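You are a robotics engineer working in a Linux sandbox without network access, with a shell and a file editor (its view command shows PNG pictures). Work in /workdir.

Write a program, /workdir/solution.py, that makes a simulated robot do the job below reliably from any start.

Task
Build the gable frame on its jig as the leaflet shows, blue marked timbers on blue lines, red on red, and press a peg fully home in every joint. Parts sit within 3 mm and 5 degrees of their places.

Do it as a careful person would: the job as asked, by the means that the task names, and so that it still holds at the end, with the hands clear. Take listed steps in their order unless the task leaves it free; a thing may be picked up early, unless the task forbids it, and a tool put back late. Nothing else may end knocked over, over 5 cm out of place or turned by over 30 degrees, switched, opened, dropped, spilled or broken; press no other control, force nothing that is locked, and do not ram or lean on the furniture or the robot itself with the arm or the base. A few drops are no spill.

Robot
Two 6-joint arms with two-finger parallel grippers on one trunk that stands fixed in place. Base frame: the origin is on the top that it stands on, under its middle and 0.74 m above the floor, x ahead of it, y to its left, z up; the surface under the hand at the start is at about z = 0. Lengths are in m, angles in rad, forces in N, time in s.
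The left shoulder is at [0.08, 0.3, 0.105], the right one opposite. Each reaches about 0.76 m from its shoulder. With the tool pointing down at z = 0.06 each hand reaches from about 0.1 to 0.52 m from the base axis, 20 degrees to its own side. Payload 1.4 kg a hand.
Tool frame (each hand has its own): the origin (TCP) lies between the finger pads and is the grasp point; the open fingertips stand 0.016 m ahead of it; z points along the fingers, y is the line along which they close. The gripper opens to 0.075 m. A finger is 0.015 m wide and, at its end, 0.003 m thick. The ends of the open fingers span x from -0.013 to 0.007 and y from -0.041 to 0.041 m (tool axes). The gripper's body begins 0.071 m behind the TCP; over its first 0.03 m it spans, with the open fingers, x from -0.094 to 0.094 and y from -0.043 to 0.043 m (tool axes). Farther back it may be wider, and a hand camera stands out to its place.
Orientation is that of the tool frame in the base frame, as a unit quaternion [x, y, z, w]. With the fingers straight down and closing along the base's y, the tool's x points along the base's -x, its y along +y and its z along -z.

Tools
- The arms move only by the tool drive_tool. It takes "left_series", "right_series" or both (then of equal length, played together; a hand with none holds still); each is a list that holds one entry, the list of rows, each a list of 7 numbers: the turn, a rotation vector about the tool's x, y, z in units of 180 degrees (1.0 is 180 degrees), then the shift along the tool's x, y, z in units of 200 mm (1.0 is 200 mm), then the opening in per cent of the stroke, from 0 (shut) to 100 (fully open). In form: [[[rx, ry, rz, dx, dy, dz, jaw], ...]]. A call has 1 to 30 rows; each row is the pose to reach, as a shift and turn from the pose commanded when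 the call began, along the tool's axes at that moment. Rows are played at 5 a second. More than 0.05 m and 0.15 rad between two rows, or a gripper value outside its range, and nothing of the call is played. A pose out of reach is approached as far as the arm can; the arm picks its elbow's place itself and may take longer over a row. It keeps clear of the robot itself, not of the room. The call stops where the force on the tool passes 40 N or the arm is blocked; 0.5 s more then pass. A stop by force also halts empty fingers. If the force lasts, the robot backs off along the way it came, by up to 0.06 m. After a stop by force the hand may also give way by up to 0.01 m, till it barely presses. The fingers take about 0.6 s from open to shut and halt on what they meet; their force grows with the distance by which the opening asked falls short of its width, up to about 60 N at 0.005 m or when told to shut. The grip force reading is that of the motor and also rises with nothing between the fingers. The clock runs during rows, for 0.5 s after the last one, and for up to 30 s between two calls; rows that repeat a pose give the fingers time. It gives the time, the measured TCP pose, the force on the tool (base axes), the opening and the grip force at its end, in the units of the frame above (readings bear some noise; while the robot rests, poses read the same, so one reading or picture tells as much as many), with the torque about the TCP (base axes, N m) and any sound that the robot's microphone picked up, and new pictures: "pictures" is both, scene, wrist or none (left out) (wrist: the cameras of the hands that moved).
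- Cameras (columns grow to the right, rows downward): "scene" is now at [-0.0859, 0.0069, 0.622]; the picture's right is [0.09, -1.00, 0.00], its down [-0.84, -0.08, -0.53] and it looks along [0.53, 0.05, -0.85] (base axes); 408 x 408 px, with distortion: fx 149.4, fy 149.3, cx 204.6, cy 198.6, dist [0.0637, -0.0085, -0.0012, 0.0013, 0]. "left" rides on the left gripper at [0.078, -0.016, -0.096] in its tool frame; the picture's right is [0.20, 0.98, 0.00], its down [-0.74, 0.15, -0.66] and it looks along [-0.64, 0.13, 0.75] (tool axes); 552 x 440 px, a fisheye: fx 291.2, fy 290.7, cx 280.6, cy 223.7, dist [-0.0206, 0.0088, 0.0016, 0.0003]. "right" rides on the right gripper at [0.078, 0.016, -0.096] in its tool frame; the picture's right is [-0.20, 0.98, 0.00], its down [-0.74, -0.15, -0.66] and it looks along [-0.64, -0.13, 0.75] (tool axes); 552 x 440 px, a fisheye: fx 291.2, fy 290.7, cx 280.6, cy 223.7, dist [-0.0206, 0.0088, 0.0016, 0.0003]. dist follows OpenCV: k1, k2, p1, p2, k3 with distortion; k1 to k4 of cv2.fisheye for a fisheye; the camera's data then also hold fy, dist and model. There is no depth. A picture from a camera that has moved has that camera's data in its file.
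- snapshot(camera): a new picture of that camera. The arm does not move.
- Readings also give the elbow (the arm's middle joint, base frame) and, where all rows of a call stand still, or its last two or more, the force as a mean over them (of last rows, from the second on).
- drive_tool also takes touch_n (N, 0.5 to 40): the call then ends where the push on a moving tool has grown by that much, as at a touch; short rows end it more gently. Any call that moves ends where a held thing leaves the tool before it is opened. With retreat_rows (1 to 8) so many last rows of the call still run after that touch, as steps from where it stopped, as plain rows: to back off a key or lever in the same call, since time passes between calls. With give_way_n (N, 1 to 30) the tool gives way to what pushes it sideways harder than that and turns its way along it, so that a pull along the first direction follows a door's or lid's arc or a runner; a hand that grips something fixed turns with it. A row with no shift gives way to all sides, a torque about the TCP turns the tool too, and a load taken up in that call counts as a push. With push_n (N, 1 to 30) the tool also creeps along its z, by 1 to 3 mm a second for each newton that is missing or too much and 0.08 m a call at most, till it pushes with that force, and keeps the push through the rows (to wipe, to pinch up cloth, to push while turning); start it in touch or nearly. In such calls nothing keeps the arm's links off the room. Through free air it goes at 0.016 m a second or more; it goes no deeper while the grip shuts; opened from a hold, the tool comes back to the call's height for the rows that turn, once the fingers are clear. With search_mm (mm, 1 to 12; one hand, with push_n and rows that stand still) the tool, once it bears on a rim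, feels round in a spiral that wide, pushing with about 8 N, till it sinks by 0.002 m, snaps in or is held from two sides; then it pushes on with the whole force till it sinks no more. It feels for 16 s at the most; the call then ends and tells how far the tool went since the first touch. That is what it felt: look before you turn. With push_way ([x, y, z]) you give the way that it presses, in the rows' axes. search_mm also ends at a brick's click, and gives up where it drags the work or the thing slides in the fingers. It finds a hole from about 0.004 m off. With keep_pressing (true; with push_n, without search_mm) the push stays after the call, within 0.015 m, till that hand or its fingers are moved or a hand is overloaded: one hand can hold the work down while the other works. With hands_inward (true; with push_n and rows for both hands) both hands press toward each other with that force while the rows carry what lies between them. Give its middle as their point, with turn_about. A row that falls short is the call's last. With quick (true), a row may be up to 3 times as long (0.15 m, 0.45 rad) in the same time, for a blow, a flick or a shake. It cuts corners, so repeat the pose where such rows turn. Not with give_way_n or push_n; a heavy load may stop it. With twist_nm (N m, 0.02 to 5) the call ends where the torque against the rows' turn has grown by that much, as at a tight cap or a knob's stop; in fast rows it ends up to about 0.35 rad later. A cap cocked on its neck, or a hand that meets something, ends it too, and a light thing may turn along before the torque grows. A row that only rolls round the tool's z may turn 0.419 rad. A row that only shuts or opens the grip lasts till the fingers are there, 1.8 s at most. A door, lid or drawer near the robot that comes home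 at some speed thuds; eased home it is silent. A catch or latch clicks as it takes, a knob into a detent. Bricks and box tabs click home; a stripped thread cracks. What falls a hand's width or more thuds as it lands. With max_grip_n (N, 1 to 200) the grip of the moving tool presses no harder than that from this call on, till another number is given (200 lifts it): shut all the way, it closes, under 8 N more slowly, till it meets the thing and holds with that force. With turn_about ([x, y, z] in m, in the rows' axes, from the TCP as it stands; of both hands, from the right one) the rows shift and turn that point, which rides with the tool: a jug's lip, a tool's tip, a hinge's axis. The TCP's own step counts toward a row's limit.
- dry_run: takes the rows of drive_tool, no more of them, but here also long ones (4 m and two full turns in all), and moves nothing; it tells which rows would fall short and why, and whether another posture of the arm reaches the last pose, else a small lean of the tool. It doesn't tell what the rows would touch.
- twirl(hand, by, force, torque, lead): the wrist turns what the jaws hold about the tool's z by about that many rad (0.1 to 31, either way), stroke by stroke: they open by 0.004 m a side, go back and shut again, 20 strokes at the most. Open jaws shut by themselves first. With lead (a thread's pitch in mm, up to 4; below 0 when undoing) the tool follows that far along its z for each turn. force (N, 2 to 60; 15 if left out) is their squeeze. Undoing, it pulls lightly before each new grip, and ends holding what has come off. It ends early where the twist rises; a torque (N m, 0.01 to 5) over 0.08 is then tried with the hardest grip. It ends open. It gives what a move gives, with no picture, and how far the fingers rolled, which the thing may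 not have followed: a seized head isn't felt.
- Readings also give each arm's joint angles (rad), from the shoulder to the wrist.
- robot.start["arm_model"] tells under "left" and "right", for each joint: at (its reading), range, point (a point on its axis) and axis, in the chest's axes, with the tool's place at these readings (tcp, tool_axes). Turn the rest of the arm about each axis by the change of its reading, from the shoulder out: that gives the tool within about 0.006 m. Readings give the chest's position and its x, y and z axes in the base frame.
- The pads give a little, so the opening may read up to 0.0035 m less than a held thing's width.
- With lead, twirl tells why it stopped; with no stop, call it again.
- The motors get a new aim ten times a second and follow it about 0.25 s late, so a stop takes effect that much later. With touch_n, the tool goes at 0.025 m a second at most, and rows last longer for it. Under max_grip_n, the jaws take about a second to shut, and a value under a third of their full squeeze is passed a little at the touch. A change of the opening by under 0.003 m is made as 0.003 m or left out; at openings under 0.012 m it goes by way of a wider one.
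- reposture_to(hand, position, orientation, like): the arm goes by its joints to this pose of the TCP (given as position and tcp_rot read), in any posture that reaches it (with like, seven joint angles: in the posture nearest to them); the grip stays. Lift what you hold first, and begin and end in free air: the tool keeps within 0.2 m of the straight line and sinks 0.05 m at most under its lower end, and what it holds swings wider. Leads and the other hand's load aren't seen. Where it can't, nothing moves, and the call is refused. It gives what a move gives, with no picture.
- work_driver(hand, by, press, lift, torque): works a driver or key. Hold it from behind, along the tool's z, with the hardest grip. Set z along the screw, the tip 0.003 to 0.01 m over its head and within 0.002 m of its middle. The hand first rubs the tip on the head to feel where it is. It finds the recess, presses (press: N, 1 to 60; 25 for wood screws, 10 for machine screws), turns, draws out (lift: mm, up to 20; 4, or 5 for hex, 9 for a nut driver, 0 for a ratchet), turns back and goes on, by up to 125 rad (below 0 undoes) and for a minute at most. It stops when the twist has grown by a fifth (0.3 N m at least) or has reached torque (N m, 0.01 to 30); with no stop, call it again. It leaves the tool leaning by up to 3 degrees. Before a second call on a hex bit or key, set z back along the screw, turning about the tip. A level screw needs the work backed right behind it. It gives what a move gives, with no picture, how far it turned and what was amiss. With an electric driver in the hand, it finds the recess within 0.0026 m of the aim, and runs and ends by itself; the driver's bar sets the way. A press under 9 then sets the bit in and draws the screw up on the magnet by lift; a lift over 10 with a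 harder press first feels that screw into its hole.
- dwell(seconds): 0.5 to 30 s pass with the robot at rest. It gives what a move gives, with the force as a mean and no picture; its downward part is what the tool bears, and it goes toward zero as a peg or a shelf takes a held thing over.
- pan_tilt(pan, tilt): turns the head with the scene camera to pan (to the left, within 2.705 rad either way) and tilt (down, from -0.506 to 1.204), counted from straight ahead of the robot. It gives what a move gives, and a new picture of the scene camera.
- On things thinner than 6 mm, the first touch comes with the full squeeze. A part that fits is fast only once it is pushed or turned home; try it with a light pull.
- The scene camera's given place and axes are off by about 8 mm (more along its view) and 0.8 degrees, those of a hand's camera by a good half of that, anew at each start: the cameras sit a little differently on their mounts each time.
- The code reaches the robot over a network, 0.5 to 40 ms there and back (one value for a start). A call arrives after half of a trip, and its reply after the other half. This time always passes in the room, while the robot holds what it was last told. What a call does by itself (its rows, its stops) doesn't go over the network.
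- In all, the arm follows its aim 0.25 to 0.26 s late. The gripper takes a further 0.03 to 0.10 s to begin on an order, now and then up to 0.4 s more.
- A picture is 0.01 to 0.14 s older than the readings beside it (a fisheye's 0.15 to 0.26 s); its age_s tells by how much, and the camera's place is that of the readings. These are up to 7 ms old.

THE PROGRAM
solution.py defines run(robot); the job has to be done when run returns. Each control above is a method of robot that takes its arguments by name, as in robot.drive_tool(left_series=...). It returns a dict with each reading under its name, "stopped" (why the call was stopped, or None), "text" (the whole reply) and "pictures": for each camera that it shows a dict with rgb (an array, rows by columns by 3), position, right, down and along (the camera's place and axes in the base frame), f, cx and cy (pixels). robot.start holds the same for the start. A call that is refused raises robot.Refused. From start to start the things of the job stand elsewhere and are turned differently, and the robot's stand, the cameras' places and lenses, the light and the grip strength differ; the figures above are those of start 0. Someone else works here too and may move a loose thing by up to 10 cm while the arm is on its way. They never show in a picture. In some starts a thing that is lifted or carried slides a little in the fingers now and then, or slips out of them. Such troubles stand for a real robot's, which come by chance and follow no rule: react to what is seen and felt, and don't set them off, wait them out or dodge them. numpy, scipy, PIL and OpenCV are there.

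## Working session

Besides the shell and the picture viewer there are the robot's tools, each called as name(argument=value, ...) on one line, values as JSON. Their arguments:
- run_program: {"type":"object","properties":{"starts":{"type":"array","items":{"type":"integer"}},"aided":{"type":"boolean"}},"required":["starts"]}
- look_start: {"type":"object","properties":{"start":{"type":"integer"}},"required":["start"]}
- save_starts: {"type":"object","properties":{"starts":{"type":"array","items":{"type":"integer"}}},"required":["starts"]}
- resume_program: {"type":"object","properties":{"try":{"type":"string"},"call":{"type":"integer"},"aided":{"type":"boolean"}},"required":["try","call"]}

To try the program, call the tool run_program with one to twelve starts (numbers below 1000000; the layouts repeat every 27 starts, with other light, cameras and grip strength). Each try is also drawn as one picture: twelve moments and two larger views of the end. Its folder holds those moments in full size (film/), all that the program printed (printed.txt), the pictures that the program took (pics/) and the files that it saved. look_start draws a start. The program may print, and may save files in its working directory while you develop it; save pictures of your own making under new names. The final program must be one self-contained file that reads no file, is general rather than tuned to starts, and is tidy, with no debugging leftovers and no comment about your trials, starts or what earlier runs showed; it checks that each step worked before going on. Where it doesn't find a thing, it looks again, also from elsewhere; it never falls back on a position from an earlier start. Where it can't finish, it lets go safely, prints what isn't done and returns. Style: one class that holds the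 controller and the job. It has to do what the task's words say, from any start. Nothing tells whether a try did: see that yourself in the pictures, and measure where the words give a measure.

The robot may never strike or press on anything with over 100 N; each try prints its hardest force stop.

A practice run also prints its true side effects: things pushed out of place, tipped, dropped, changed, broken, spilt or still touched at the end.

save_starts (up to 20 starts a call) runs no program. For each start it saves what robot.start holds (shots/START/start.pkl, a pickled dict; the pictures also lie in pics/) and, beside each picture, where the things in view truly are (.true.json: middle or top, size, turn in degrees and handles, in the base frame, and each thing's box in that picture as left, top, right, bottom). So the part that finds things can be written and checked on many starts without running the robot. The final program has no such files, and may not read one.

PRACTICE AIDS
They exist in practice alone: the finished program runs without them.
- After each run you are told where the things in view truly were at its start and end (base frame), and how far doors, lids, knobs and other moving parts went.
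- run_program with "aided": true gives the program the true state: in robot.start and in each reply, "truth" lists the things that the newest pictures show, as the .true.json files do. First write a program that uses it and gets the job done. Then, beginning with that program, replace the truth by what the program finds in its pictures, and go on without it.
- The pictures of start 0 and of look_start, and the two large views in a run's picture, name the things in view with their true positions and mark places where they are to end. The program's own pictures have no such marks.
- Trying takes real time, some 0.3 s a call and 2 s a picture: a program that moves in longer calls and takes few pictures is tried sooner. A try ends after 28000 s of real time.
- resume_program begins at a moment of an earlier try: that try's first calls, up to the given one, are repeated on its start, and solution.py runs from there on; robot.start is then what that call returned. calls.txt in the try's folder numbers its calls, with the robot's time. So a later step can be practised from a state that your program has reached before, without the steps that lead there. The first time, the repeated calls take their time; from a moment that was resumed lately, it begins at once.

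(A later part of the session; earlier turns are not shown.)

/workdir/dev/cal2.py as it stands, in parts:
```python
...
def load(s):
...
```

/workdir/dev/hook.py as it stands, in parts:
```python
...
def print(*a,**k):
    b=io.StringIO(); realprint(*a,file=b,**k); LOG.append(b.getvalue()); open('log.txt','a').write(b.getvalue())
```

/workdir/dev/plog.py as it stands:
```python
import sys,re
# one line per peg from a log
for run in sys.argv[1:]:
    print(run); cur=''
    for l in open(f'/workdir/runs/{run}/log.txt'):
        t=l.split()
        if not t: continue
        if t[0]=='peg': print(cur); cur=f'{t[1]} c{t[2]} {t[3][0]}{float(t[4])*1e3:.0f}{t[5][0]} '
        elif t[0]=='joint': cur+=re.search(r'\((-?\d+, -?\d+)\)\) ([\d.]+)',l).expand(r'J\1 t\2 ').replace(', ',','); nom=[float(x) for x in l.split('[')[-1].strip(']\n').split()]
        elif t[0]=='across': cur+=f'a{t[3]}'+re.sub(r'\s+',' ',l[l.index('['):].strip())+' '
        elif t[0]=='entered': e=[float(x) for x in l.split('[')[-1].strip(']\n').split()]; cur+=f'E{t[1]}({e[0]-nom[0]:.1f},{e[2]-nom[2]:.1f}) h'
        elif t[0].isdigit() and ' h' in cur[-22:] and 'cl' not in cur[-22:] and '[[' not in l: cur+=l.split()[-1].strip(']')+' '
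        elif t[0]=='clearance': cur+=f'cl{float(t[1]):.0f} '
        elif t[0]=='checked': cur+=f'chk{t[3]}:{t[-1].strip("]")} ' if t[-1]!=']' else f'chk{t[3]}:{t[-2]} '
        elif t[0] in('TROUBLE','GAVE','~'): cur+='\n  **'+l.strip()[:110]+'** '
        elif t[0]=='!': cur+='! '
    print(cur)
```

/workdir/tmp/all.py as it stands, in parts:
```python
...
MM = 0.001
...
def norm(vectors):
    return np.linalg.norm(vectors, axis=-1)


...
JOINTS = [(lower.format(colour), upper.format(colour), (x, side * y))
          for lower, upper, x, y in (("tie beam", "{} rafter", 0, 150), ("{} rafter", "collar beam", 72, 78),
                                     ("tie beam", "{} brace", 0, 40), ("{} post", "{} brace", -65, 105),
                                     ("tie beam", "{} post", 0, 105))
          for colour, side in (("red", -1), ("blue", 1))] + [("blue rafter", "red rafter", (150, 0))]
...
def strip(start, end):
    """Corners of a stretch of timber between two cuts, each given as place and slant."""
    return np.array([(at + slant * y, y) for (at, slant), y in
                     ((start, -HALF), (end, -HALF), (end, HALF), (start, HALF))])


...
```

run_program(starts=[28,46,42,30,27,33,38,41], aided=true)

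```text
start 28: the program ran to its end; ended at 1876 s after 824 calls; force stops 0; side effects: none; picture: runs/043_start28/film.png
truly, at the start (base frame, m): tie beam middle [0.353, 0.339, 0.01], turned -2.0 degrees; collar beam middle [0.46, 0.571, 0.01], turned 15.0 degrees; blue marked post middle [0.238, 0.472, 0.01], turned 13.0 degrees; blue marked brace middle [0.257, -0.221, 0.01], turned -1.0 degrees; blue marked rafter middle [0.348, -0.173, 0.01], turned -1.0 degrees; red marked post middle [0.448, -0.218, 0.01], turned 4.0 degrees; red marked brace middle [0.452, 0.461, 0.01], turned 18.0 degrees; red marked rafter middle [0.375, 0.385, 0.01], turned 0.0 degrees; oak peg middle [0.665, -0.311, 0.007], turned -69.0 degrees; oak peg middle [0.12, -0.199, 0.007], turned -81.0 degrees; oak peg middle [0.61, -0.184, 0.007], turned 90.0 degrees; oak peg middle [0.391, -0.267, 0.007], turned -9.0 degrees; oak peg middle [0.43, -0.371, 0.007], turned 64.0 degrees; oak peg middle [0.341, -0.262, 0.007], turned 3.0 degrees; oak peg middle [0.652, -0.189, 0.007], turned 106.0 degrees; oak peg middle [0.155, -0.26, 0.007], turned 176.0 degrees
truly, at the end (base frame, m): tie beam middle [0.368, 0.081, 0.022], turned -90.0 degrees; collar beam middle [0.44, 0.081, 0.022], turned -90.0 degrees; blue marked post middle [0.306, 0.185, 0.022], turned 1.0 degrees; blue marked brace middle [0.336, 0.153, 0.022], turned -45.0 degrees; blue marked rafter middle [0.431, 0.168, 0.022], turned -45.0 degrees; red marked post middle [0.306, -0.024, 0.022], turned 0.0 degrees; red marked brace middle [0.336, 0.008, 0.022], turned 45.0 degrees; red marked rafter middle [0.43, -0.007, 0.022], turned 45.0 degrees; oak peg middle [0.368, 0.12, 0.03], turned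 33.0 degrees; oak peg middle [0.303, 0.185, 0.03], turned 83.0 degrees; oak peg middle [0.44, 0.003, 0.03], turned 72.0 degrees; oak peg middle [0.518, 0.081, 0.03], turned 82.0 degrees; oak peg middle [0.368, 0.231, 0.03], turned 50.0 degrees; oak peg middle [0.368, 0.186, 0.03], turned 79.0 degrees; oak peg middle [0.368, -0.024, 0.03], turned 61.0 degrees; oak peg middle [0.368, 0.041, 0.03], turned 66.0 degrees
TROUBLE the blue brace has moved 145
TROUBLE the blue rafter is not to be seen in the fingers 222
TROUBLE the blue rafter has moved 233
TROUBLE a peg has moved 378
TROUBLE a peg has moved 507
 8 11 824

start 46: the program ran to its end; ended at 1693 s after 770 calls; force stops 0; side effects: none; picture: runs/043_start46/film.png
truly, at the start (base frame, m): tie beam middle [0.417, 0.334, 0.01], turned 2.0 degrees; collar beam middle [0.49, 0.58, 0.01], turned -137.0 degrees; blue marked post middle [0.31, 0.449, 0.01], turned 4.0 degrees; blue marked brace middle [0.285, -0.225, 0.01], turned 0.0 degrees; blue marked rafter middle [0.386, -0.177, 0.01], turned 0.0 degrees; red marked post middle [0.648, -0.249, 0.01], turned 14.0 degrees; red marked brace middle [0.586, 0.403, 0.01], turned -170.0 degrees; red marked rafter middle [0.359, 0.383, 0.01], turned -2.0 degrees; oak peg middle [0.41, -0.225, 0.007], turned -26.0 degrees; oak peg middle [0.417, -0.357, 0.007], turned -20.0 degrees; oak peg middle [0.163, -0.133, 0.007], turned -155.0 degrees; oak peg middle [0.302, -0.404, 0.007], turned 78.0 degrees; oak peg middle [0.237, -0.294, 0.006], turned 143.0 degrees; oak peg middle [0.473, -0.402, 0.007], turned 47.0 degrees; oak peg middle [0.315, -0.264, 0.007], turned -11.0 degrees; oak peg middle [0.352, -0.409, 0.007], turned 21.0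 degrees
truly, at the end (base frame, m): tie beam middle [0.368, 0.08, 0.022], turned -90.0 degrees; collar beam middle [0.44, 0.08, 0.022], turned -90.0 degrees; blue marked post middle [0.306, 0.185, 0.022], turned 0.0 degrees; blue marked brace middle [0.336, 0.152, 0.022], turned -45.0 degrees; blue marked rafter middle [0.431, 0.167, 0.022], turned -45.0 degrees; red marked post middle [0.306, -0.025, 0.022], turned 0.0 degrees; red marked brace middle [0.336, 0.007, 0.022], turned 45.0 degrees; red marked rafter middle [0.431, -0.008, 0.022], turned 45.0 degrees; oak peg middle [0.368, -0.07, 0.031], turned 43.0 degrees; oak peg middle [0.518, 0.079, 0.03], turned 44.0 degrees; oak peg middle [0.44, 0.158, 0.03], turned 74.0 degrees; oak peg middle [0.368, 0.12, 0.03], turned 68.0 degrees; oak peg middle [0.44, 0.002, 0.03], turned -104.0 degrees; oak peg middle [0.368, 0.23, 0.031], turned 86.0 degrees; oak peg middle [0.368, 0.04, 0.03], turned 68.0 degrees; oak peg middle [0.369, 0.185, 0.03], turned 50.0 degrees
TROUBLE the red post has moved 130
TROUBLE the right arm stopped short (stopped in row 1 (left hand): the held thing left the tool; the commanded
 8 11 770

start 42: the program ran to its end; ended at 1572 s after 724 calls; force stops 0; side effects: none; picture: runs/043_start42/film.png
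truly, at the start (base frame, m): tie beam middle [0.52, 0.336, 0.01], turned -2.0 degrees; collar beam middle [0.275, 0.546, 0.01], turned -154.0 degrees; blue marked post middle [0.342, 0.445, 0.01], turned 2.0 degrees; blue marked brace middle [0.29, -0.239, 0.01], turned -1.0 degrees; blue marked rafter middle [0.388, -0.18, 0.01], turned 1.0 degrees; red marked post middle [0.465, -0.225, 0.01], turned 0.0 degrees; red marked brace middle [0.626, 0.484, 0.01], turned 158.0 degrees; red marked rafter middle [0.344, 0.394, 0.01], turned -2.0 degrees; oak peg middle [0.432, -0.405, 0.007], turned -17.0 degrees; oak peg middle [0.408, -0.36, 0.007], turned -14.0 degrees; oak peg middle [0.646, -0.235, 0.007], turned 12.0 degrees; oak peg middle [0.331, -0.153, 0.006], turned 132.0 degrees; oak peg middle [0.353, -0.378, 0.007], turned 6.0 degrees; oak peg middle [0.486, -0.376, 0.007], turned -25.0 degrees; oak peg middle [0.397, -0.268, 0.007], turned -6.0 degrees; oak peg middle [0.386, -0.45, 0.007], turned -161.0 degrees
truly, at the end (base frame, m): tie beam middle [0.369, 0.08, 0.022], turned -90.0 degrees; collar beam middle [0.441, 0.08, 0.022], turned -90.0 degrees; blue marked post middle [0.306, 0.185, 0.022], turned 0.0 degrees; blue marked brace middle [0.336, 0.152, 0.022], turned -45.0 degrees; blue marked rafter middle [0.431, 0.168, 0.022], turned -45.0 degrees; red marked post middle [0.307, -0.025, 0.022], turned 0.0 degrees; red marked brace middle [0.337, 0.007, 0.022], turned 45.0 degrees; red marked rafter middle [0.432, -0.007, 0.022], turned 45.0 degrees; oak peg middle [0.368, 0.23, 0.031], turned 80.0 degrees; oak peg middle [0.369, -0.025, 0.03], turned 50.0 degrees; oak peg middle [0.304, -0.026, 0.03], turned 60.0 degrees; oak peg middle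 [0.303, 0.184, 0.03], turned 44.0 degrees; oak peg middle [0.369, -0.07, 0.03], turned 38.0 degrees; oak peg middle [0.441, 0.002, 0.03], turned 53.0 degrees; oak peg middle [0.519, 0.081, 0.03], turned 69.0 degrees; oak peg middle [0.369, 0.04, 0.03], turned 48.0 degrees
TROUBLE a peg has moved 554
TROUBLE a peg has moved 656
 8 11 724

start 30: the program ran to its end; ended at 1340 s after 609 calls; force stops 0; side effects: none; picture: runs/043_start30/film.png
truly, at the start (base frame, m): tie beam middle [0.345, 0.332, 0.01], turned -4.0 degrees; collar beam middle [0.248, 0.523, 0.01], turned 18.0 degrees; blue marked post middle [0.257, 0.433, 0.01], turned -2.0 degrees; blue marked brace middle [0.201, -0.225, 0.01], turned -4.0 degrees; blue marked rafter middle [0.337, -0.17, 0.01], turned -5.0 degrees; red marked post middle [0.415, -0.225, 0.01], turned 0.0 degrees; red marked brace middle [0.581, 0.41, 0.01], turned 0.0 degrees; red marked rafter middle [0.313, 0.386, 0.01], turned 2.0 degrees; oak peg middle [0.336, -0.397, 0.007], turned 64.0 degrees; oak peg middle [0.522, -0.224, 0.007], turned -114.0 degrees; oak peg middle [0.456, -0.409, 0.007], turned -143.0 degrees; oak peg middle [0.544, -0.174, 0.007], turned -171.0 degrees; oak peg middle [0.405, -0.256, 0.006], turned 30.0 degrees; oak peg middle [0.533, -0.053, 0.006], turned -20.0 degrees; oak peg middle [0.237, -0.426, 0.007], turned -132.0 degrees; oak peg middle [0.449, -0.287, 0.007], turned 134.0 degrees
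truly, at the end (base frame, m): tie beam middle [0.318, 0.081, 0.022], turned -90.0 degrees; collar beam middle [0.39, 0.081, 0.022], turned -90.0 degrees; blue marked post middle [0.256, 0.185, 0.022], turned 0.0 degrees; blue marked brace middle [0.286, 0.153, 0.022], turned -45.0 degrees; blue marked rafter middle [0.381, 0.169, 0.022], turned -45.0 degrees; red marked post middle [0.256, -0.024, 0.022], turned 0.0 degrees; red marked brace middle [0.286, 0.008, 0.022], turned 45.0 degrees; red marked rafter middle [0.381, -0.007, 0.022], turned 45.0 degrees; oak peg middle [0.319, -0.069, 0.031], turned 20.0 degrees; oak peg middle [0.39, 0.159, 0.03], turned 69.0 degrees; oak peg middle [0.468, 0.081, 0.03], turned 128.0 degrees; oak peg middle [0.253, -0.024, 0.03], turned 50.0 degrees; oak peg middle [0.318, 0.121, 0.03], turned 28.0 degrees; oak peg middle [0.318, -0.024, 0.03], turned -119.0 degrees; oak peg middle [0.318, 0.186, 0.03], turned 61.0 degrees; oak peg middle [0.253, 0.185, 0.03], turned 32.0 degrees
TROUBLE the fingers missed the peg 540
 8 11 609

start 27: the program ran to its end; ended at 1258 s after 567 calls; force stops 0; side effects: none; picture: runs/043_start27/film.png
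truly, at the start (base frame, m): tie beam middle [0.402, 0.338, 0.01], turned 1.0 degrees; collar beam middle [0.293, 0.577, 0.01], turned -66.0 degrees; blue marked post middle [0.234, 0.447, 0.01], turned 0.0 degrees; blue marked brace middle [0.398, -0.404, 0.01], turned -6.0 degrees; blue marked rafter middle [0.437, -0.159, 0.01], turned 2.0 degrees; red marked post middle [0.397, -0.206, 0.01], turned -1.0 degrees; red marked brace middle [0.483, 0.461, 0.01], turned 1.0 degrees; red marked rafter middle [0.374, 0.398, 0.01], turned 1.0 degrees; oak peg middle [0.229, -0.351, 0.007], turned 133.0 degrees; oak peg middle [0.182, 0.027, 0.007], turned 62.0 degrees; oak peg middle [0.345, -0.253, 0.007], turned 35.0 degrees; oak peg middle [0.417, -0.257, 0.007], turned -13.0 degrees; oak peg middle [0.207, -0.117, 0.011], turned 170.0 degrees; oak peg middle [0.628, -0.206, 0.007], turned -38.0 degrees; oak peg middle [0.285, -0.402, 0.007], turned 139.0 degrees; oak peg middle [0.512, -0.256, 0.007], turned -92.0 degrees
truly, at the end (base frame, m): tie beam middle [0.368, 0.081, 0.022], turned -90.0 degrees; collar beam middle [0.44, 0.081, 0.022], turned -90.0 degrees; blue marked post middle [0.306, 0.186, 0.022], turned 0.0 degrees; blue marked brace middle [0.336, 0.153, 0.022], turned -45.0 degrees; blue marked rafter middle [0.431, 0.169, 0.022], turned -45.0 degrees; red marked post middle [0.306, -0.024, 0.022], turned 0.0 degrees; red marked brace middle [0.336, 0.008, 0.022], turned 45.0 degrees; red marked rafter middle [0.431, -0.007, 0.022], turned 45.0 degrees; oak peg middle [0.368, 0.121, 0.03], turned 60.0 degrees; oak peg middle [0.368, 0.231, 0.03], turned 73.0 degrees; oak peg middle [0.441, 0.003, 0.03], turned 49.0 degrees; oak peg middle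 [0.368, 0.186, 0.03], turned 45.0 degrees; oak peg middle [0.368, -0.024, 0.03], turned 66.0 degrees; oak peg middle [0.518, 0.081, 0.03], turned 89.0 degrees; oak peg middle [0.44, 0.159, 0.03], turned 65.0 degrees; oak peg middle [0.303, -0.024, 0.03], turned 38.0 degrees
 8 11 567

start 33: the program ran to its end; ended at 1977 s after 821 calls; force stops 0; side effects: none; picture: runs/043_start33/film.png
truly, at the start (base frame, m): tie beam middle [0.412, 0.325, 0.01], turned -1.0 degrees; collar beam middle [0.385, 0.606, 0.01], turned 174.0 degrees; blue marked post middle [0.251, 0.493, 0.01], turned -32.0 degrees; blue marked brace middle [0.218, -0.222, 0.01], turned -11.0 degrees; blue marked rafter middle [0.375, -0.17, 0.01], turned 0.0 degrees; red marked post middle [0.572, -0.229, 0.01], turned -173.0 degrees; red marked brace middle [0.447, 0.454, 0.01], turned 2.0 degrees; red marked rafter middle [0.394, 0.38, 0.01], turned 2.0 degrees; oak peg middle [0.244, -0.417, 0.007], turned -5.0 degrees; oak peg middle [0.189, -0.35, 0.007], turned 141.0 degrees; oak peg middle [0.408, -0.229, 0.007], turned 66.0 degrees; oak peg middle [0.325, -0.141, 0.006], turned -111.0 degrees; oak peg middle [0.296, -0.405, 0.007], turned 80.0 degrees; oak peg middle [0.46, -0.129, 0.014], turned -68.0 degrees; oak peg middle [0.347, -0.44, 0.007], turned -156.0 degrees; oak peg middle [0.523, -0.324, 0.007], turned -3.0 degrees
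truly, at the end (base frame, m): tie beam middle [0.368, 0.081, 0.022], turned -90.0 degrees; collar beam middle [0.44, 0.081, 0.022], turned -90.0 degrees; blue marked post middle [0.306, 0.186, 0.022], turned 0.0 degrees; blue marked brace middle [0.336, 0.153, 0.022], turned -45.0 degrees; blue marked rafter middle [0.431, 0.169, 0.022], turned -45.0 degrees; red marked post middle [0.306, -0.024, 0.022], turned 0.0 degrees; red marked brace middle [0.336, 0.008, 0.022], turned 45.0 degrees; red marked rafter middle [0.431, -0.007, 0.022], turned 45.0 degrees; oak peg middle [0.44, 0.159, 0.03], turned 76.0 degrees; oak peg middle [0.368, 0.186, 0.03], turned 49.0 degrees; oak peg middle [0.368, -0.024, 0.03], turned 162.0 degrees; oak peg middle [0.368, 0.121, 0.03], turned 62.0 degrees; oak peg middle [0.518, 0.081, 0.03], turned 58.0 degrees; oak peg middle [0.368, 0.041, 0.03], turned 56.0 degrees; oak peg middle [0.369, -0.069, 0.03], turned 44.0 degrees; oak peg middle [0.368, 0.231, 0.03], turned 103.0 degrees
TROUBLE the red post has moved 123
TROUBLE the red post has moved 144
TROUBLE a peg has moved 527
TROUBLE a peg has moved 644
TROUBLE a peg has moved 652
TROUBLE a peg has moved 660
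TROUBLE no grip suits the peg 717
TROUBLE no grip suits the peg 723
TROUBLE no grip suits the peg 729
 8 11 821

start 38: the program ran to its end; ended at 1387 s after 628 calls; force stops 0; side effects: none; picture: runs/043_start38/film.png
truly, at the start (base frame, m): tie beam middle [0.388, 0.264, 0.01], turned -1.0 degrees; collar beam middle [0.38, 0.504, 0.01], turned 150.0 degrees; blue marked post middle [0.192, 0.336, 0.01], turned 15.0 degrees; blue marked brace middle [0.293, -0.278, 0.01], turned 3.0 degrees; blue marked rafter middle [0.374, -0.232, 0.01], turned 2.0 degrees; red marked post middle [0.483, -0.281, 0.01], turned -5.0 degrees; red marked brace middle [0.556, 0.383, 0.01], turned -10.0 degrees; red marked rafter middle [0.458, 0.324, 0.01], turned -1.0 degrees; oak peg middle [0.168, -0.107, 0.007], turned 104.0 degrees; oak peg middle [0.17, -0.253, 0.007], turned 111.0 degrees; oak peg middle [0.207, -0.425, 0.007], turned -65.0 degrees; oak peg middle [0.269, -0.443, 0.007], turned 22.0 degrees; oak peg middle [0.622, -0.254, 0.007], turned 149.0 degrees; oak peg middle [0.165, -0.345, 0.007], turned 100.0 degrees; oak peg middle [0.551, -0.186, 0.007], turned -18.0 degrees; oak peg middle [0.321, -0.342, 0.025], turned -165.0 degrees
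truly, at the end (base frame, m): tie beam middle [0.368, 0.031, 0.022], turned -90.0 degrees; collar beam middle [0.44, 0.031, 0.022], turned -90.0 degrees; blue marked post middle [0.306, 0.135, 0.022], turned 0.0 degrees; blue marked brace middle [0.336, 0.103, 0.022], turned -45.0 degrees; blue marked rafter middle [0.43, 0.118, 0.022], turned -45.0 degrees; red marked post middle [0.306, -0.075, 0.022], turned 0.0 degrees; red marked brace middle [0.336, -0.042, 0.022], turned 45.0 degrees; red marked rafter middle [0.431, -0.057, 0.022], turned 45.0 degrees; oak peg middle [0.368, -0.01, 0.03], turned 70.0 degrees; oak peg middle [0.303, 0.135, 0.03], turned 83.0 degrees; oak peg middle [0.44, -0.047, 0.03], turned 48.0 degrees; oak peg middle [0.518, 0.031, 0.03], turned 39.0 degrees; oak peg middle [0.368, -0.12, 0.03], turned 42.0 degrees; oak peg middle [0.368, -0.075, 0.03], turned 23.0 degrees; oak peg middle [0.368, 0.07, 0.03], turned 34.0 degrees; oak peg middle [0.368, 0.135, 0.03], turned 91.0 degrees
 8 11 628

start 41: the program ran to its end; ended at 1546 s after 719 calls; force stops 0; side effects: none; picture: runs/043_start41/film.png
truly, at the start (base frame, m): tie beam middle [0.41, 0.323, 0.01], turned 0.0 degrees; collar beam middle [0.176, 0.472, 0.01], turned 179.0 degrees; blue marked post middle [0.295, 0.593, 0.01], turned -50.0 degrees; blue marked brace middle [0.285, -0.225, 0.01], turned 0.0 degrees; blue marked rafter middle [0.334, -0.181, 0.01], turned 2.0 degrees; red marked post middle [0.583, -0.192, 0.01], turned 12.0 degrees; red marked brace middle [0.554, 0.482, 0.01], turned -109.0 degrees; red marked rafter middle [0.31, 0.396, 0.01], turned 12.0 degrees; oak peg middle [0.211, -0.368, 0.007], turned 54.0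 degrees; oak peg middle [0.564, -0.275, 0.007], turned 128.0 degrees; oak peg middle [0.586, -0.331, 0.007], turned 14.0 degrees; oak peg middle [0.367, -0.364, 0.006], turned -101.0 degrees; oak peg middle [0.567, -0.066, 0.006], turned -17.0 degrees; oak peg middle [0.466, -0.328, 0.025], turned 54.0 degrees; oak peg middle [0.272, -0.394, 0.007], turned -101.0 degrees; oak peg middle [0.515, -0.305, 0.007], turned 80.0 degrees
truly, at the end (base frame, m): tie beam middle [0.368, 0.081, 0.022], turned -90.0 degrees; collar beam middle [0.44, 0.081, 0.022], turned -90.0 degrees; blue marked post middle [0.306, 0.185, 0.022], turned 1.0 degrees; blue marked brace middle [0.336, 0.153, 0.022], turned -45.0 degrees; blue marked rafter middle [0.43, 0.168, 0.022], turned -45.0 degrees; red marked post middle [0.306, -0.024, 0.022], turned 0.0 degrees; red marked brace middle [0.336, 0.008, 0.022], turned 45.0 degrees; red marked rafter middle [0.43, -0.007, 0.022], turned 45.0 degrees; oak peg middle [0.368, -0.069, 0.031], turned 49.0 degrees; oak peg middle [0.44, 0.159, 0.03], turned 73.0 degrees; oak peg middle [0.303, 0.185, 0.03], turned 43.0 degrees; oak peg middle [0.368, 0.12, 0.03], turned -6.0 degrees; oak peg middle [0.368, 0.185, 0.03], turned -177.0 degrees; oak peg middle [0.303, -0.024, 0.03], turned 116.0 degrees; oak peg middle [0.44, 0.003, 0.03], turned 51.0 degrees; oak peg middle [0.518, 0.081, 0.03], turned 89.0 degrees
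TROUBLE the red brace has slid in the fingers 179
TROUBLE the red rafter has slid in the fingers 231
TROUBLE the fingers missed the peg 658
 8 11 719
```

```bash
cd /workdir; cat > tmp/t112.py <<'E'
# last true height of the peg in each joint, from the per-view truths
exec(open('/workdir/dev/lib.py').read())
for run in sorted(glob.glob(f'runs/{sys.argv[1]}_start*')):
    Z_={}; tie=None
    for f in sorted(glob.glob(run+'/v/*.pkl'))[::-1][:260]:
        d=pickle.load(open(f,'rb')); T=d['truth'] or []; T=T.get('things',T) if isinstance(T,dict) else T
        for t in T:
            if tie is None and 'tie' in t['name']: tie=np.array(t['centre'])
        for t in T:
            if t['name']=='oak peg' and tie is not None:
                for j in JOINTS:
                    if norm(np.array(t['centre'][:2])-tie[:2]-np.array(j[2])*MM)<4*MM: Z_.setdefault(j[2],t['centre'][2]*1e3)
    L=open(run+'/log.txt').read()
    print(run[5:],len(Z_),[round(Z_.get(j[2],-1)) for j in JOINTS],L.count('inspect'),L.strip().split('\n')[-1][:60])
E
python3 tmp/t112.py 043; python3 tmp/t102.py 043 | head -14; for s in 33 46; do python3 dev/plog.py 043_start$s | cut -c1-150; done
```

```text
043_start27 9 [30, 30, 30, 30, -1, 30, 30, -1, 30, 30, 30] 1 The frame is built and every peg is home.
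043_start28 9 [-1, 30, 30, -1, 30, 30, 30, 30, 30, 30, 30] 1 The frame is built and every peg is home.
043_start30 9 [31, 30, 30, 30, -1, 30, 30, -1, 30, 30, 30] 2 The frame is built and every peg is home.
043_start33 10 [30, 30, 30, 30, 30, 30, 30, -1, 30, 30, 30] 2 The frame is built and every peg is home.
043_start38 10 [30, -1, 30, 30, 30, 30, 30, 30, 30, 30, 30] 2 The frame is built and every peg is home.
043_start41 9 [31, 30, 30, 30, 30, 30, 30, 30, -1, 30, -1] 2 The frame is built and every peg is home.
043_start42 9 [30, 31, 30, 30, 30, -1, 30, 30, 30, -1, 30] 1 The frame is built and every peg is home.
043_start46 10 [31, 31, 30, 30, 30, 30, -1, 30, 30, 30, 30] 2 The frame is built and every peg is home.
126 first-attempt success 0.6931818181818182 later 0.7105263157894737
rim: hover [ 0.45  0.17 26.2 ] [2.7  0.88 3.91] land [-1.2  -0.36 18.64] [2.98 1.04 2.26]
ok : hover [ 0.13  0.16 24.85] [1.42 0.66 1.94]
27 1 12 [0.14 0.18] [0. 0.]
28 5 16 [-2.29 -0.19] [0.83 0.37]
30 2 13 [-1.77 -0.68] [0.34 0.52]
33 0 11  
38 1 12 [ 1.74 -0.39] [0. 0.]
41 5 16 [-0.74  0.24] [1.75 0.53]
42 10 21 [-1.41 -0.26] [0.97 0.44]
46 14 25 [-2.26 -1.15] [6.39 1.12]
[ 0  3  7  6 12  1  6  1]
[ 3  7 16  4  1  2  1  1] [ 2  1  5 17 10  3  0  0]
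(np.float64(-65.0), np.float64(-105.0)) 9 0.89 [-1.48  1.36]
043_start33

  **TROUBLE the red post has moved 123** 
  **TROUBLE the red post has moved 144** 
263 c1.6 r8T J0,-150 t0.26 a0.9[-0.6 -0. -0.8] E0(-0.4,-1.8) h-0.1 cl3 chk1.0:-0.6 
293 c4.8 r8T J0,150 t0.26 a1.0[-2.4 0. -1.1] E0(-2.2,-0.7) h-0.4 cl4 chk1.0:0.1 
321 c0.8 r8T J72,-78 t0.26 a1.0[ 0.7 -0. -2.6] E0(-0.0,-2.2) h-0.6 cl3 chk0.95:0.1 
350 c0.7 r8T J72,78 t0.26 a1.0[-0.4 -0. -2.4] E0(-0.6,-3.0) h0.3 cl2 chk0.9:-0.2 
379 c1.1 r8T J0,-40 t0.26 a1.0[ 0.9 0. -2. ] E0(0.6,1.0) h-3.1 cl6 chk1.0:-0.2 
406 c0.7 r8T J0,40 t0.26 a1.0[ 0.7 -0. -2.4] E0(-0.1,-4.2) h-0.3 cl1 chk0.86:0.5 
434 c12.4 r13F 
447 c0.8 r8T J-65,-105 t0.26 a0.9[ 0.6 -0. -1.4] E0(0.7,-2.7) h0.1 cl2 chk0.95:0.2 
524 c0.7 r8T 
  **TROUBLE a peg has moved 527** 
534 c4.7 r8T J-65,105 t0.26 a1.0[ 0.8 0. -0.3] E0(1.4,-0.9) h0.4 cl4 chk1.0:0. 
561 c9.3 r13F 
574 c0.7 r8T J0,-105 t0.26 a1.0[ 1.8 -0. -2.6] E0(0.5,-5.0) h0.2 cl0 chk0.86:-0.2 
600 c7.4 r13F 
613 c0.7 r8T J0,105 t0.26 a1.0[-2.3 -0. -3.4] E0(-2.9,-4.2) h-0.2 cl0 chk0.95:-0.6 
642 c17.6 l8F 
  **TROUBLE a peg has moved 644** 
650 c7.9 l13F 
  **TROUBLE a peg has moved 652** 
658 c8.9 l35F 
  **TROUBLE a peg has moved 660** 
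  **TROUBLE no grip suits the peg 717** 
  **TROUBLE no grip suits the peg 723** 
  **TROUBLE no grip suits the peg 729** 
787 c1.3 r8T J150,0 t0.4 a0.91[ 2.8 0. -0.7] E0(2.6,-3.1) h-0.5 cl3 chk1.0:-0.8 
043_start46

  **TROUBLE the red post has moved 130** 
269 c0.8 r8T J0,-150 t0.26 a0.91[-0.1 0. 0.5] E1(0.2,1.7) h cl7 chk1.0:-0.4 
306 c0.9 r8T J0,150 t0.26 a0.73[-3.7 -0. -2.9] E1(-2.9,-2.9) h0.2 cl1 chk1.0:0.1 
340 c1.1 r8T J72,-78 t0.26 a0.88[-0.6 0. -1.8] E1(0.3,-4.6) h cl0 chk0.95:0.2 
375 c1.3 r8T J72,78 t0.26 a0.0[ 1.5 0. -5.8] E0(1.3,-1.7) h0.4 cl4 chk0.95:0. 
402 c1.7 r8T J0,-40 t0.26 a1.0[-2.1 -0. -1.3] E0(-1.5,-2.3) h1.5 cl2 chk0.95:-0.6 
431 c0.7 r8T J0,40 t0.26 a1.0[-3.1 -0. -2.4] E0(-3.1,-2.3) h0.2 cl2 chk0.95:0.2 
460 c6.6 r13F 
473 c0.8 r8T J-65,-105 t0.26 a0.91[-1. -0. -0.7] E1(-0.2,-0.5) h0.3 cl4 chk0.95:-0.1 
506 c0.7 r8T J-65,105 t0.26 a0.91[-1.6 0. -3.5] E1(-1.6,-2.0) h-0.1 cl3 chk1.0:0.2 
541 c7.8 r13F 
554 c0.7 r8T J0,-105 t0.26 a0.91[-0.7 0. 1.3] E0(-0.8,-0.8) h0.5 cl4 chk0.76:1.9 
582 c-17.8 r13T chk1.0:0.6 
585 c9.7 r35F 
597 c0.7 r8T J0,105 t0.26 a0.91[-1.5 -0. 0.2] E1(-1.6,0.8) h-0.7 cl5 chk0.86:0.5 
633 c11.8 r8T J150,0 t0.4 ! 
  **TROUBLE the right arm stopped short (stopped in row 1 (left hand): the held thing left the tool; the commanded** 
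656 c6.8 r13F 
669 c0.7 r8T J150,0 t0.4 a1.0[ 0.3 -0. -0.6] E8(-0.5,0.3) h5.5 !  cl5 chk0.95:-0.6 
```

```bash
cd /workdir; awk '/^peg 669/,0' runs/043_start46/log.txt | grep -v "measured" | cut -c1-120 | paste -sd' ' | sed 's/  */ /g; s/ tip/\n   tip/g' | cut -c1-260; awk '/^peg 642/,/^peg 787/' runs/043_start33/log.txt | cut -c1-150;  ls runs/043_start46/v | awk '$0>"0680" && $0<"0770"' | tr -d '.pkl' | tr '\n' ' '
```

```text
peg 669 0.7 right 0.008 True [ 183.337 -136.581 6.5 ] [-1. 0. 0.] None descended [0.5 0.8 1.5] picked 675 0.95 0.0066 joint ('blue rafter', 'red rafter', (150, 0)) 0.4 1.7 nominal [ 8.908 0. 40.616] across 682 11 1.0 [ 0.3 -0. -0.6] 686 [ 3. -5.8 52.6] 687 [ 3
   tip [1. 1. 1.] 693 [ 7.6 -9.7 50.7] 694 [ 3.9 -5.1 34.5] 695 [-0.4 -0.8 24.9] 698 [ 0.4 -3. 22.6]
   tip [0.979 0.883 0.914] 699 [ 6.7 -7.8 49.4] 700 [ 2.7 -3.7 33.8] 701 [ 2.1 -1.2 28.2] 702 [-3.7 1.6 22.7] 703 [ 9.7 -4.3 36.5] 706 [-10.8 1.8 14.1]
   tip [1. 1. 1.] 707 [-10.3 -2. 48.6] 708 [ 2.8 -5.1 37.3] 709 [ 0.6 -1.5 23.8] 710 [-5. 1.2 21.6] 711 [ 7.8 -2.3 40.1] 714 [10.2 -5.4 26. ]
   tip [1. 1. 1.] 715 [ 18.3 -12.1 52. ] 716 [ 5.2 -4.2 35.5] 717 [-1.2 -0.6 23.2] 718 [ 5.1 -2.6 37.4] 719 [ 3.5 -2.3 32.8] 722 [-4.8 1.1 18.9]
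   tip [1. 1. 1.] 723 [-1.6 -5.7 48.1] 724 [ 2.3 -5.8 34.1] 725 [-1.2 -2.5 23.6] 726 [-0.3 1.7 23.5] 727 [ 1.1 2.4 23.8] 730 [-2. 0.3 14.3]
   tip [1. 1. 1.] 731 [ 0.2 -3.4 55.2] 732 [ 4.1 -4.4 37.3] 733 [-0.6 -0.2 24.3] 736 [-0.4 -1.6 23.2]
   tip [1. 1. 1.] 737 [ 6.9 -9.6 50.8] 738 [ 2.4 -6.1 33.8] 739 [-1.4 -1.3 23. ] 740 [ 5.3 -3. 37.7] 741 [ 6. -1.5 35.4] 744 [-0.5 -0.5 13.9]
   tip [1. 1. 1.] 745 [-0.3 -4. 43.8] 746 [ 3.8 -3.9 33. ] 747 [-0.2 -1.8 23. ] 748 [-2.9 0.3 22.7] 749 [-4.7 -0.2 26.3] 752 [1.4 1.4 6.2]
   tip [0.028 0.001 0. ] entered 8 [ 8.4 0.4 40.9] 754 [0.5 0.7 5.5] 760 [-0.7 0.6 -1. ] clearance 4.900039673440257 checked 763 20 0.95 0.89 [-0.1 -0.5 -0.6] saved p10.pkl at call 763 clock 1677.1 cpu 230 inspect 765 {'blue brace', 'blue post'} inspect 767 se
peg 642 17.6 left 0.008 False [401.132  10.245  18.5  ] [-1.     0.    -0.019] None
TROUBLE a peg has moved 644
saved trouble644.pkl at call 644 clock 1472.4 cpu 289
peg 650 7.9 left 0.013 False [400.727  95.636  18.5  ] [ 0.825  0.    -0.565] None
TROUBLE a peg has moved 652
saved trouble652.pkl at call 652 clock 1490.7 cpu 296
peg 658 8.9 left 0.035 False [497.648 141.657  18.5  ] [ 0.06   0.998 -0.012] None
TROUBLE a peg has moved 660
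saved trouble660.pkl at call 660 clock 1511.6 cpu 306
leaflet 58.208317 [ 0.21  -0.003 -0.012]
TROUBLE no grip suits the peg 717
saved trouble717.pkl at call 717 clock 1656.0 cpu 422
TROUBLE no grip suits the peg 723
saved trouble723.pkl at call 723 clock 1694.7 cpu 433
TROUBLE no grip suits the peg 729
saved trouble729.pkl at call 729 clock 1714.4 cpu 445
leaflet 57.038765 [ 0.21  -0.003 -0.012]
peg 787 1.3 right 0.008 True [ 455.693 -124.792   12.812] [-1.  0.  0.] None
0682 0686 0687 0688 0689 0692 0693 0694 0695 0698 0699 0700 0701 0702 0703 0706 0707 0708 0709 0710 0711 0714 0715 0716 0717 0718 0719 0722 0723 0724 0725 0726 0727 0730 0731 0732 0733 0736 0737 0738 0739 0740 0741 0744 0745 0746 0747 0748 0749 0752 0754 0760 0763 0765 0767 
```

View /workdir/runs/043_start27/film.png

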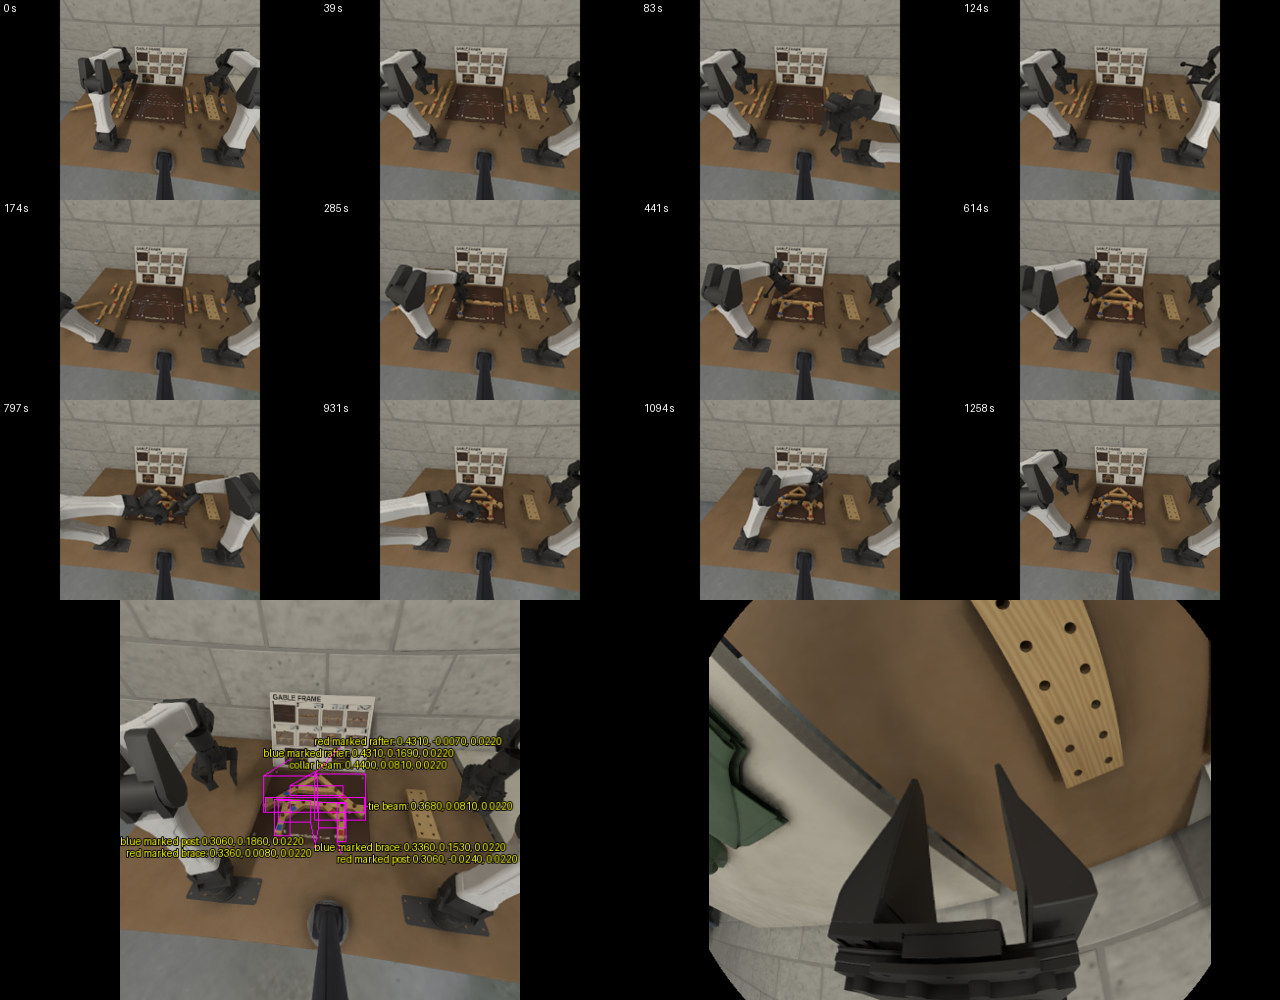

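```bash
cd /workdir; ls; cat dev/build.sh; wc -l src/*.py
```

```text
dev
pics
runs
shots
solution.py
src
start0
tmp
#!/bin/bash
# build.sh [experiment file]: without an argument, the clean solution (debug lines = single-quoted prints and dumps are dropped)
cd /workdir; if [ -z "$1" ]; then cat src/*.py | grep -vE "^\s*(print\('|dump\()" > solution.py; else cat src/*.py dev/hook.py $1 > solution.py; fi
python3 -c "import ast;ast.parse(open('solution.py').read())" && wc -l solution.py
   247 src/a_geometry.py
   199 src/b_parts.py
   393 src/c_vision.py
   166 src/d_control.py
   245 src/e_motion.py
   249 src/f_survey.py
   215 src/g_grasp.py
   206 src/h_timbers.py
   325 src/i_pegs.py
    53 src/j_job.py
  2298 total
```

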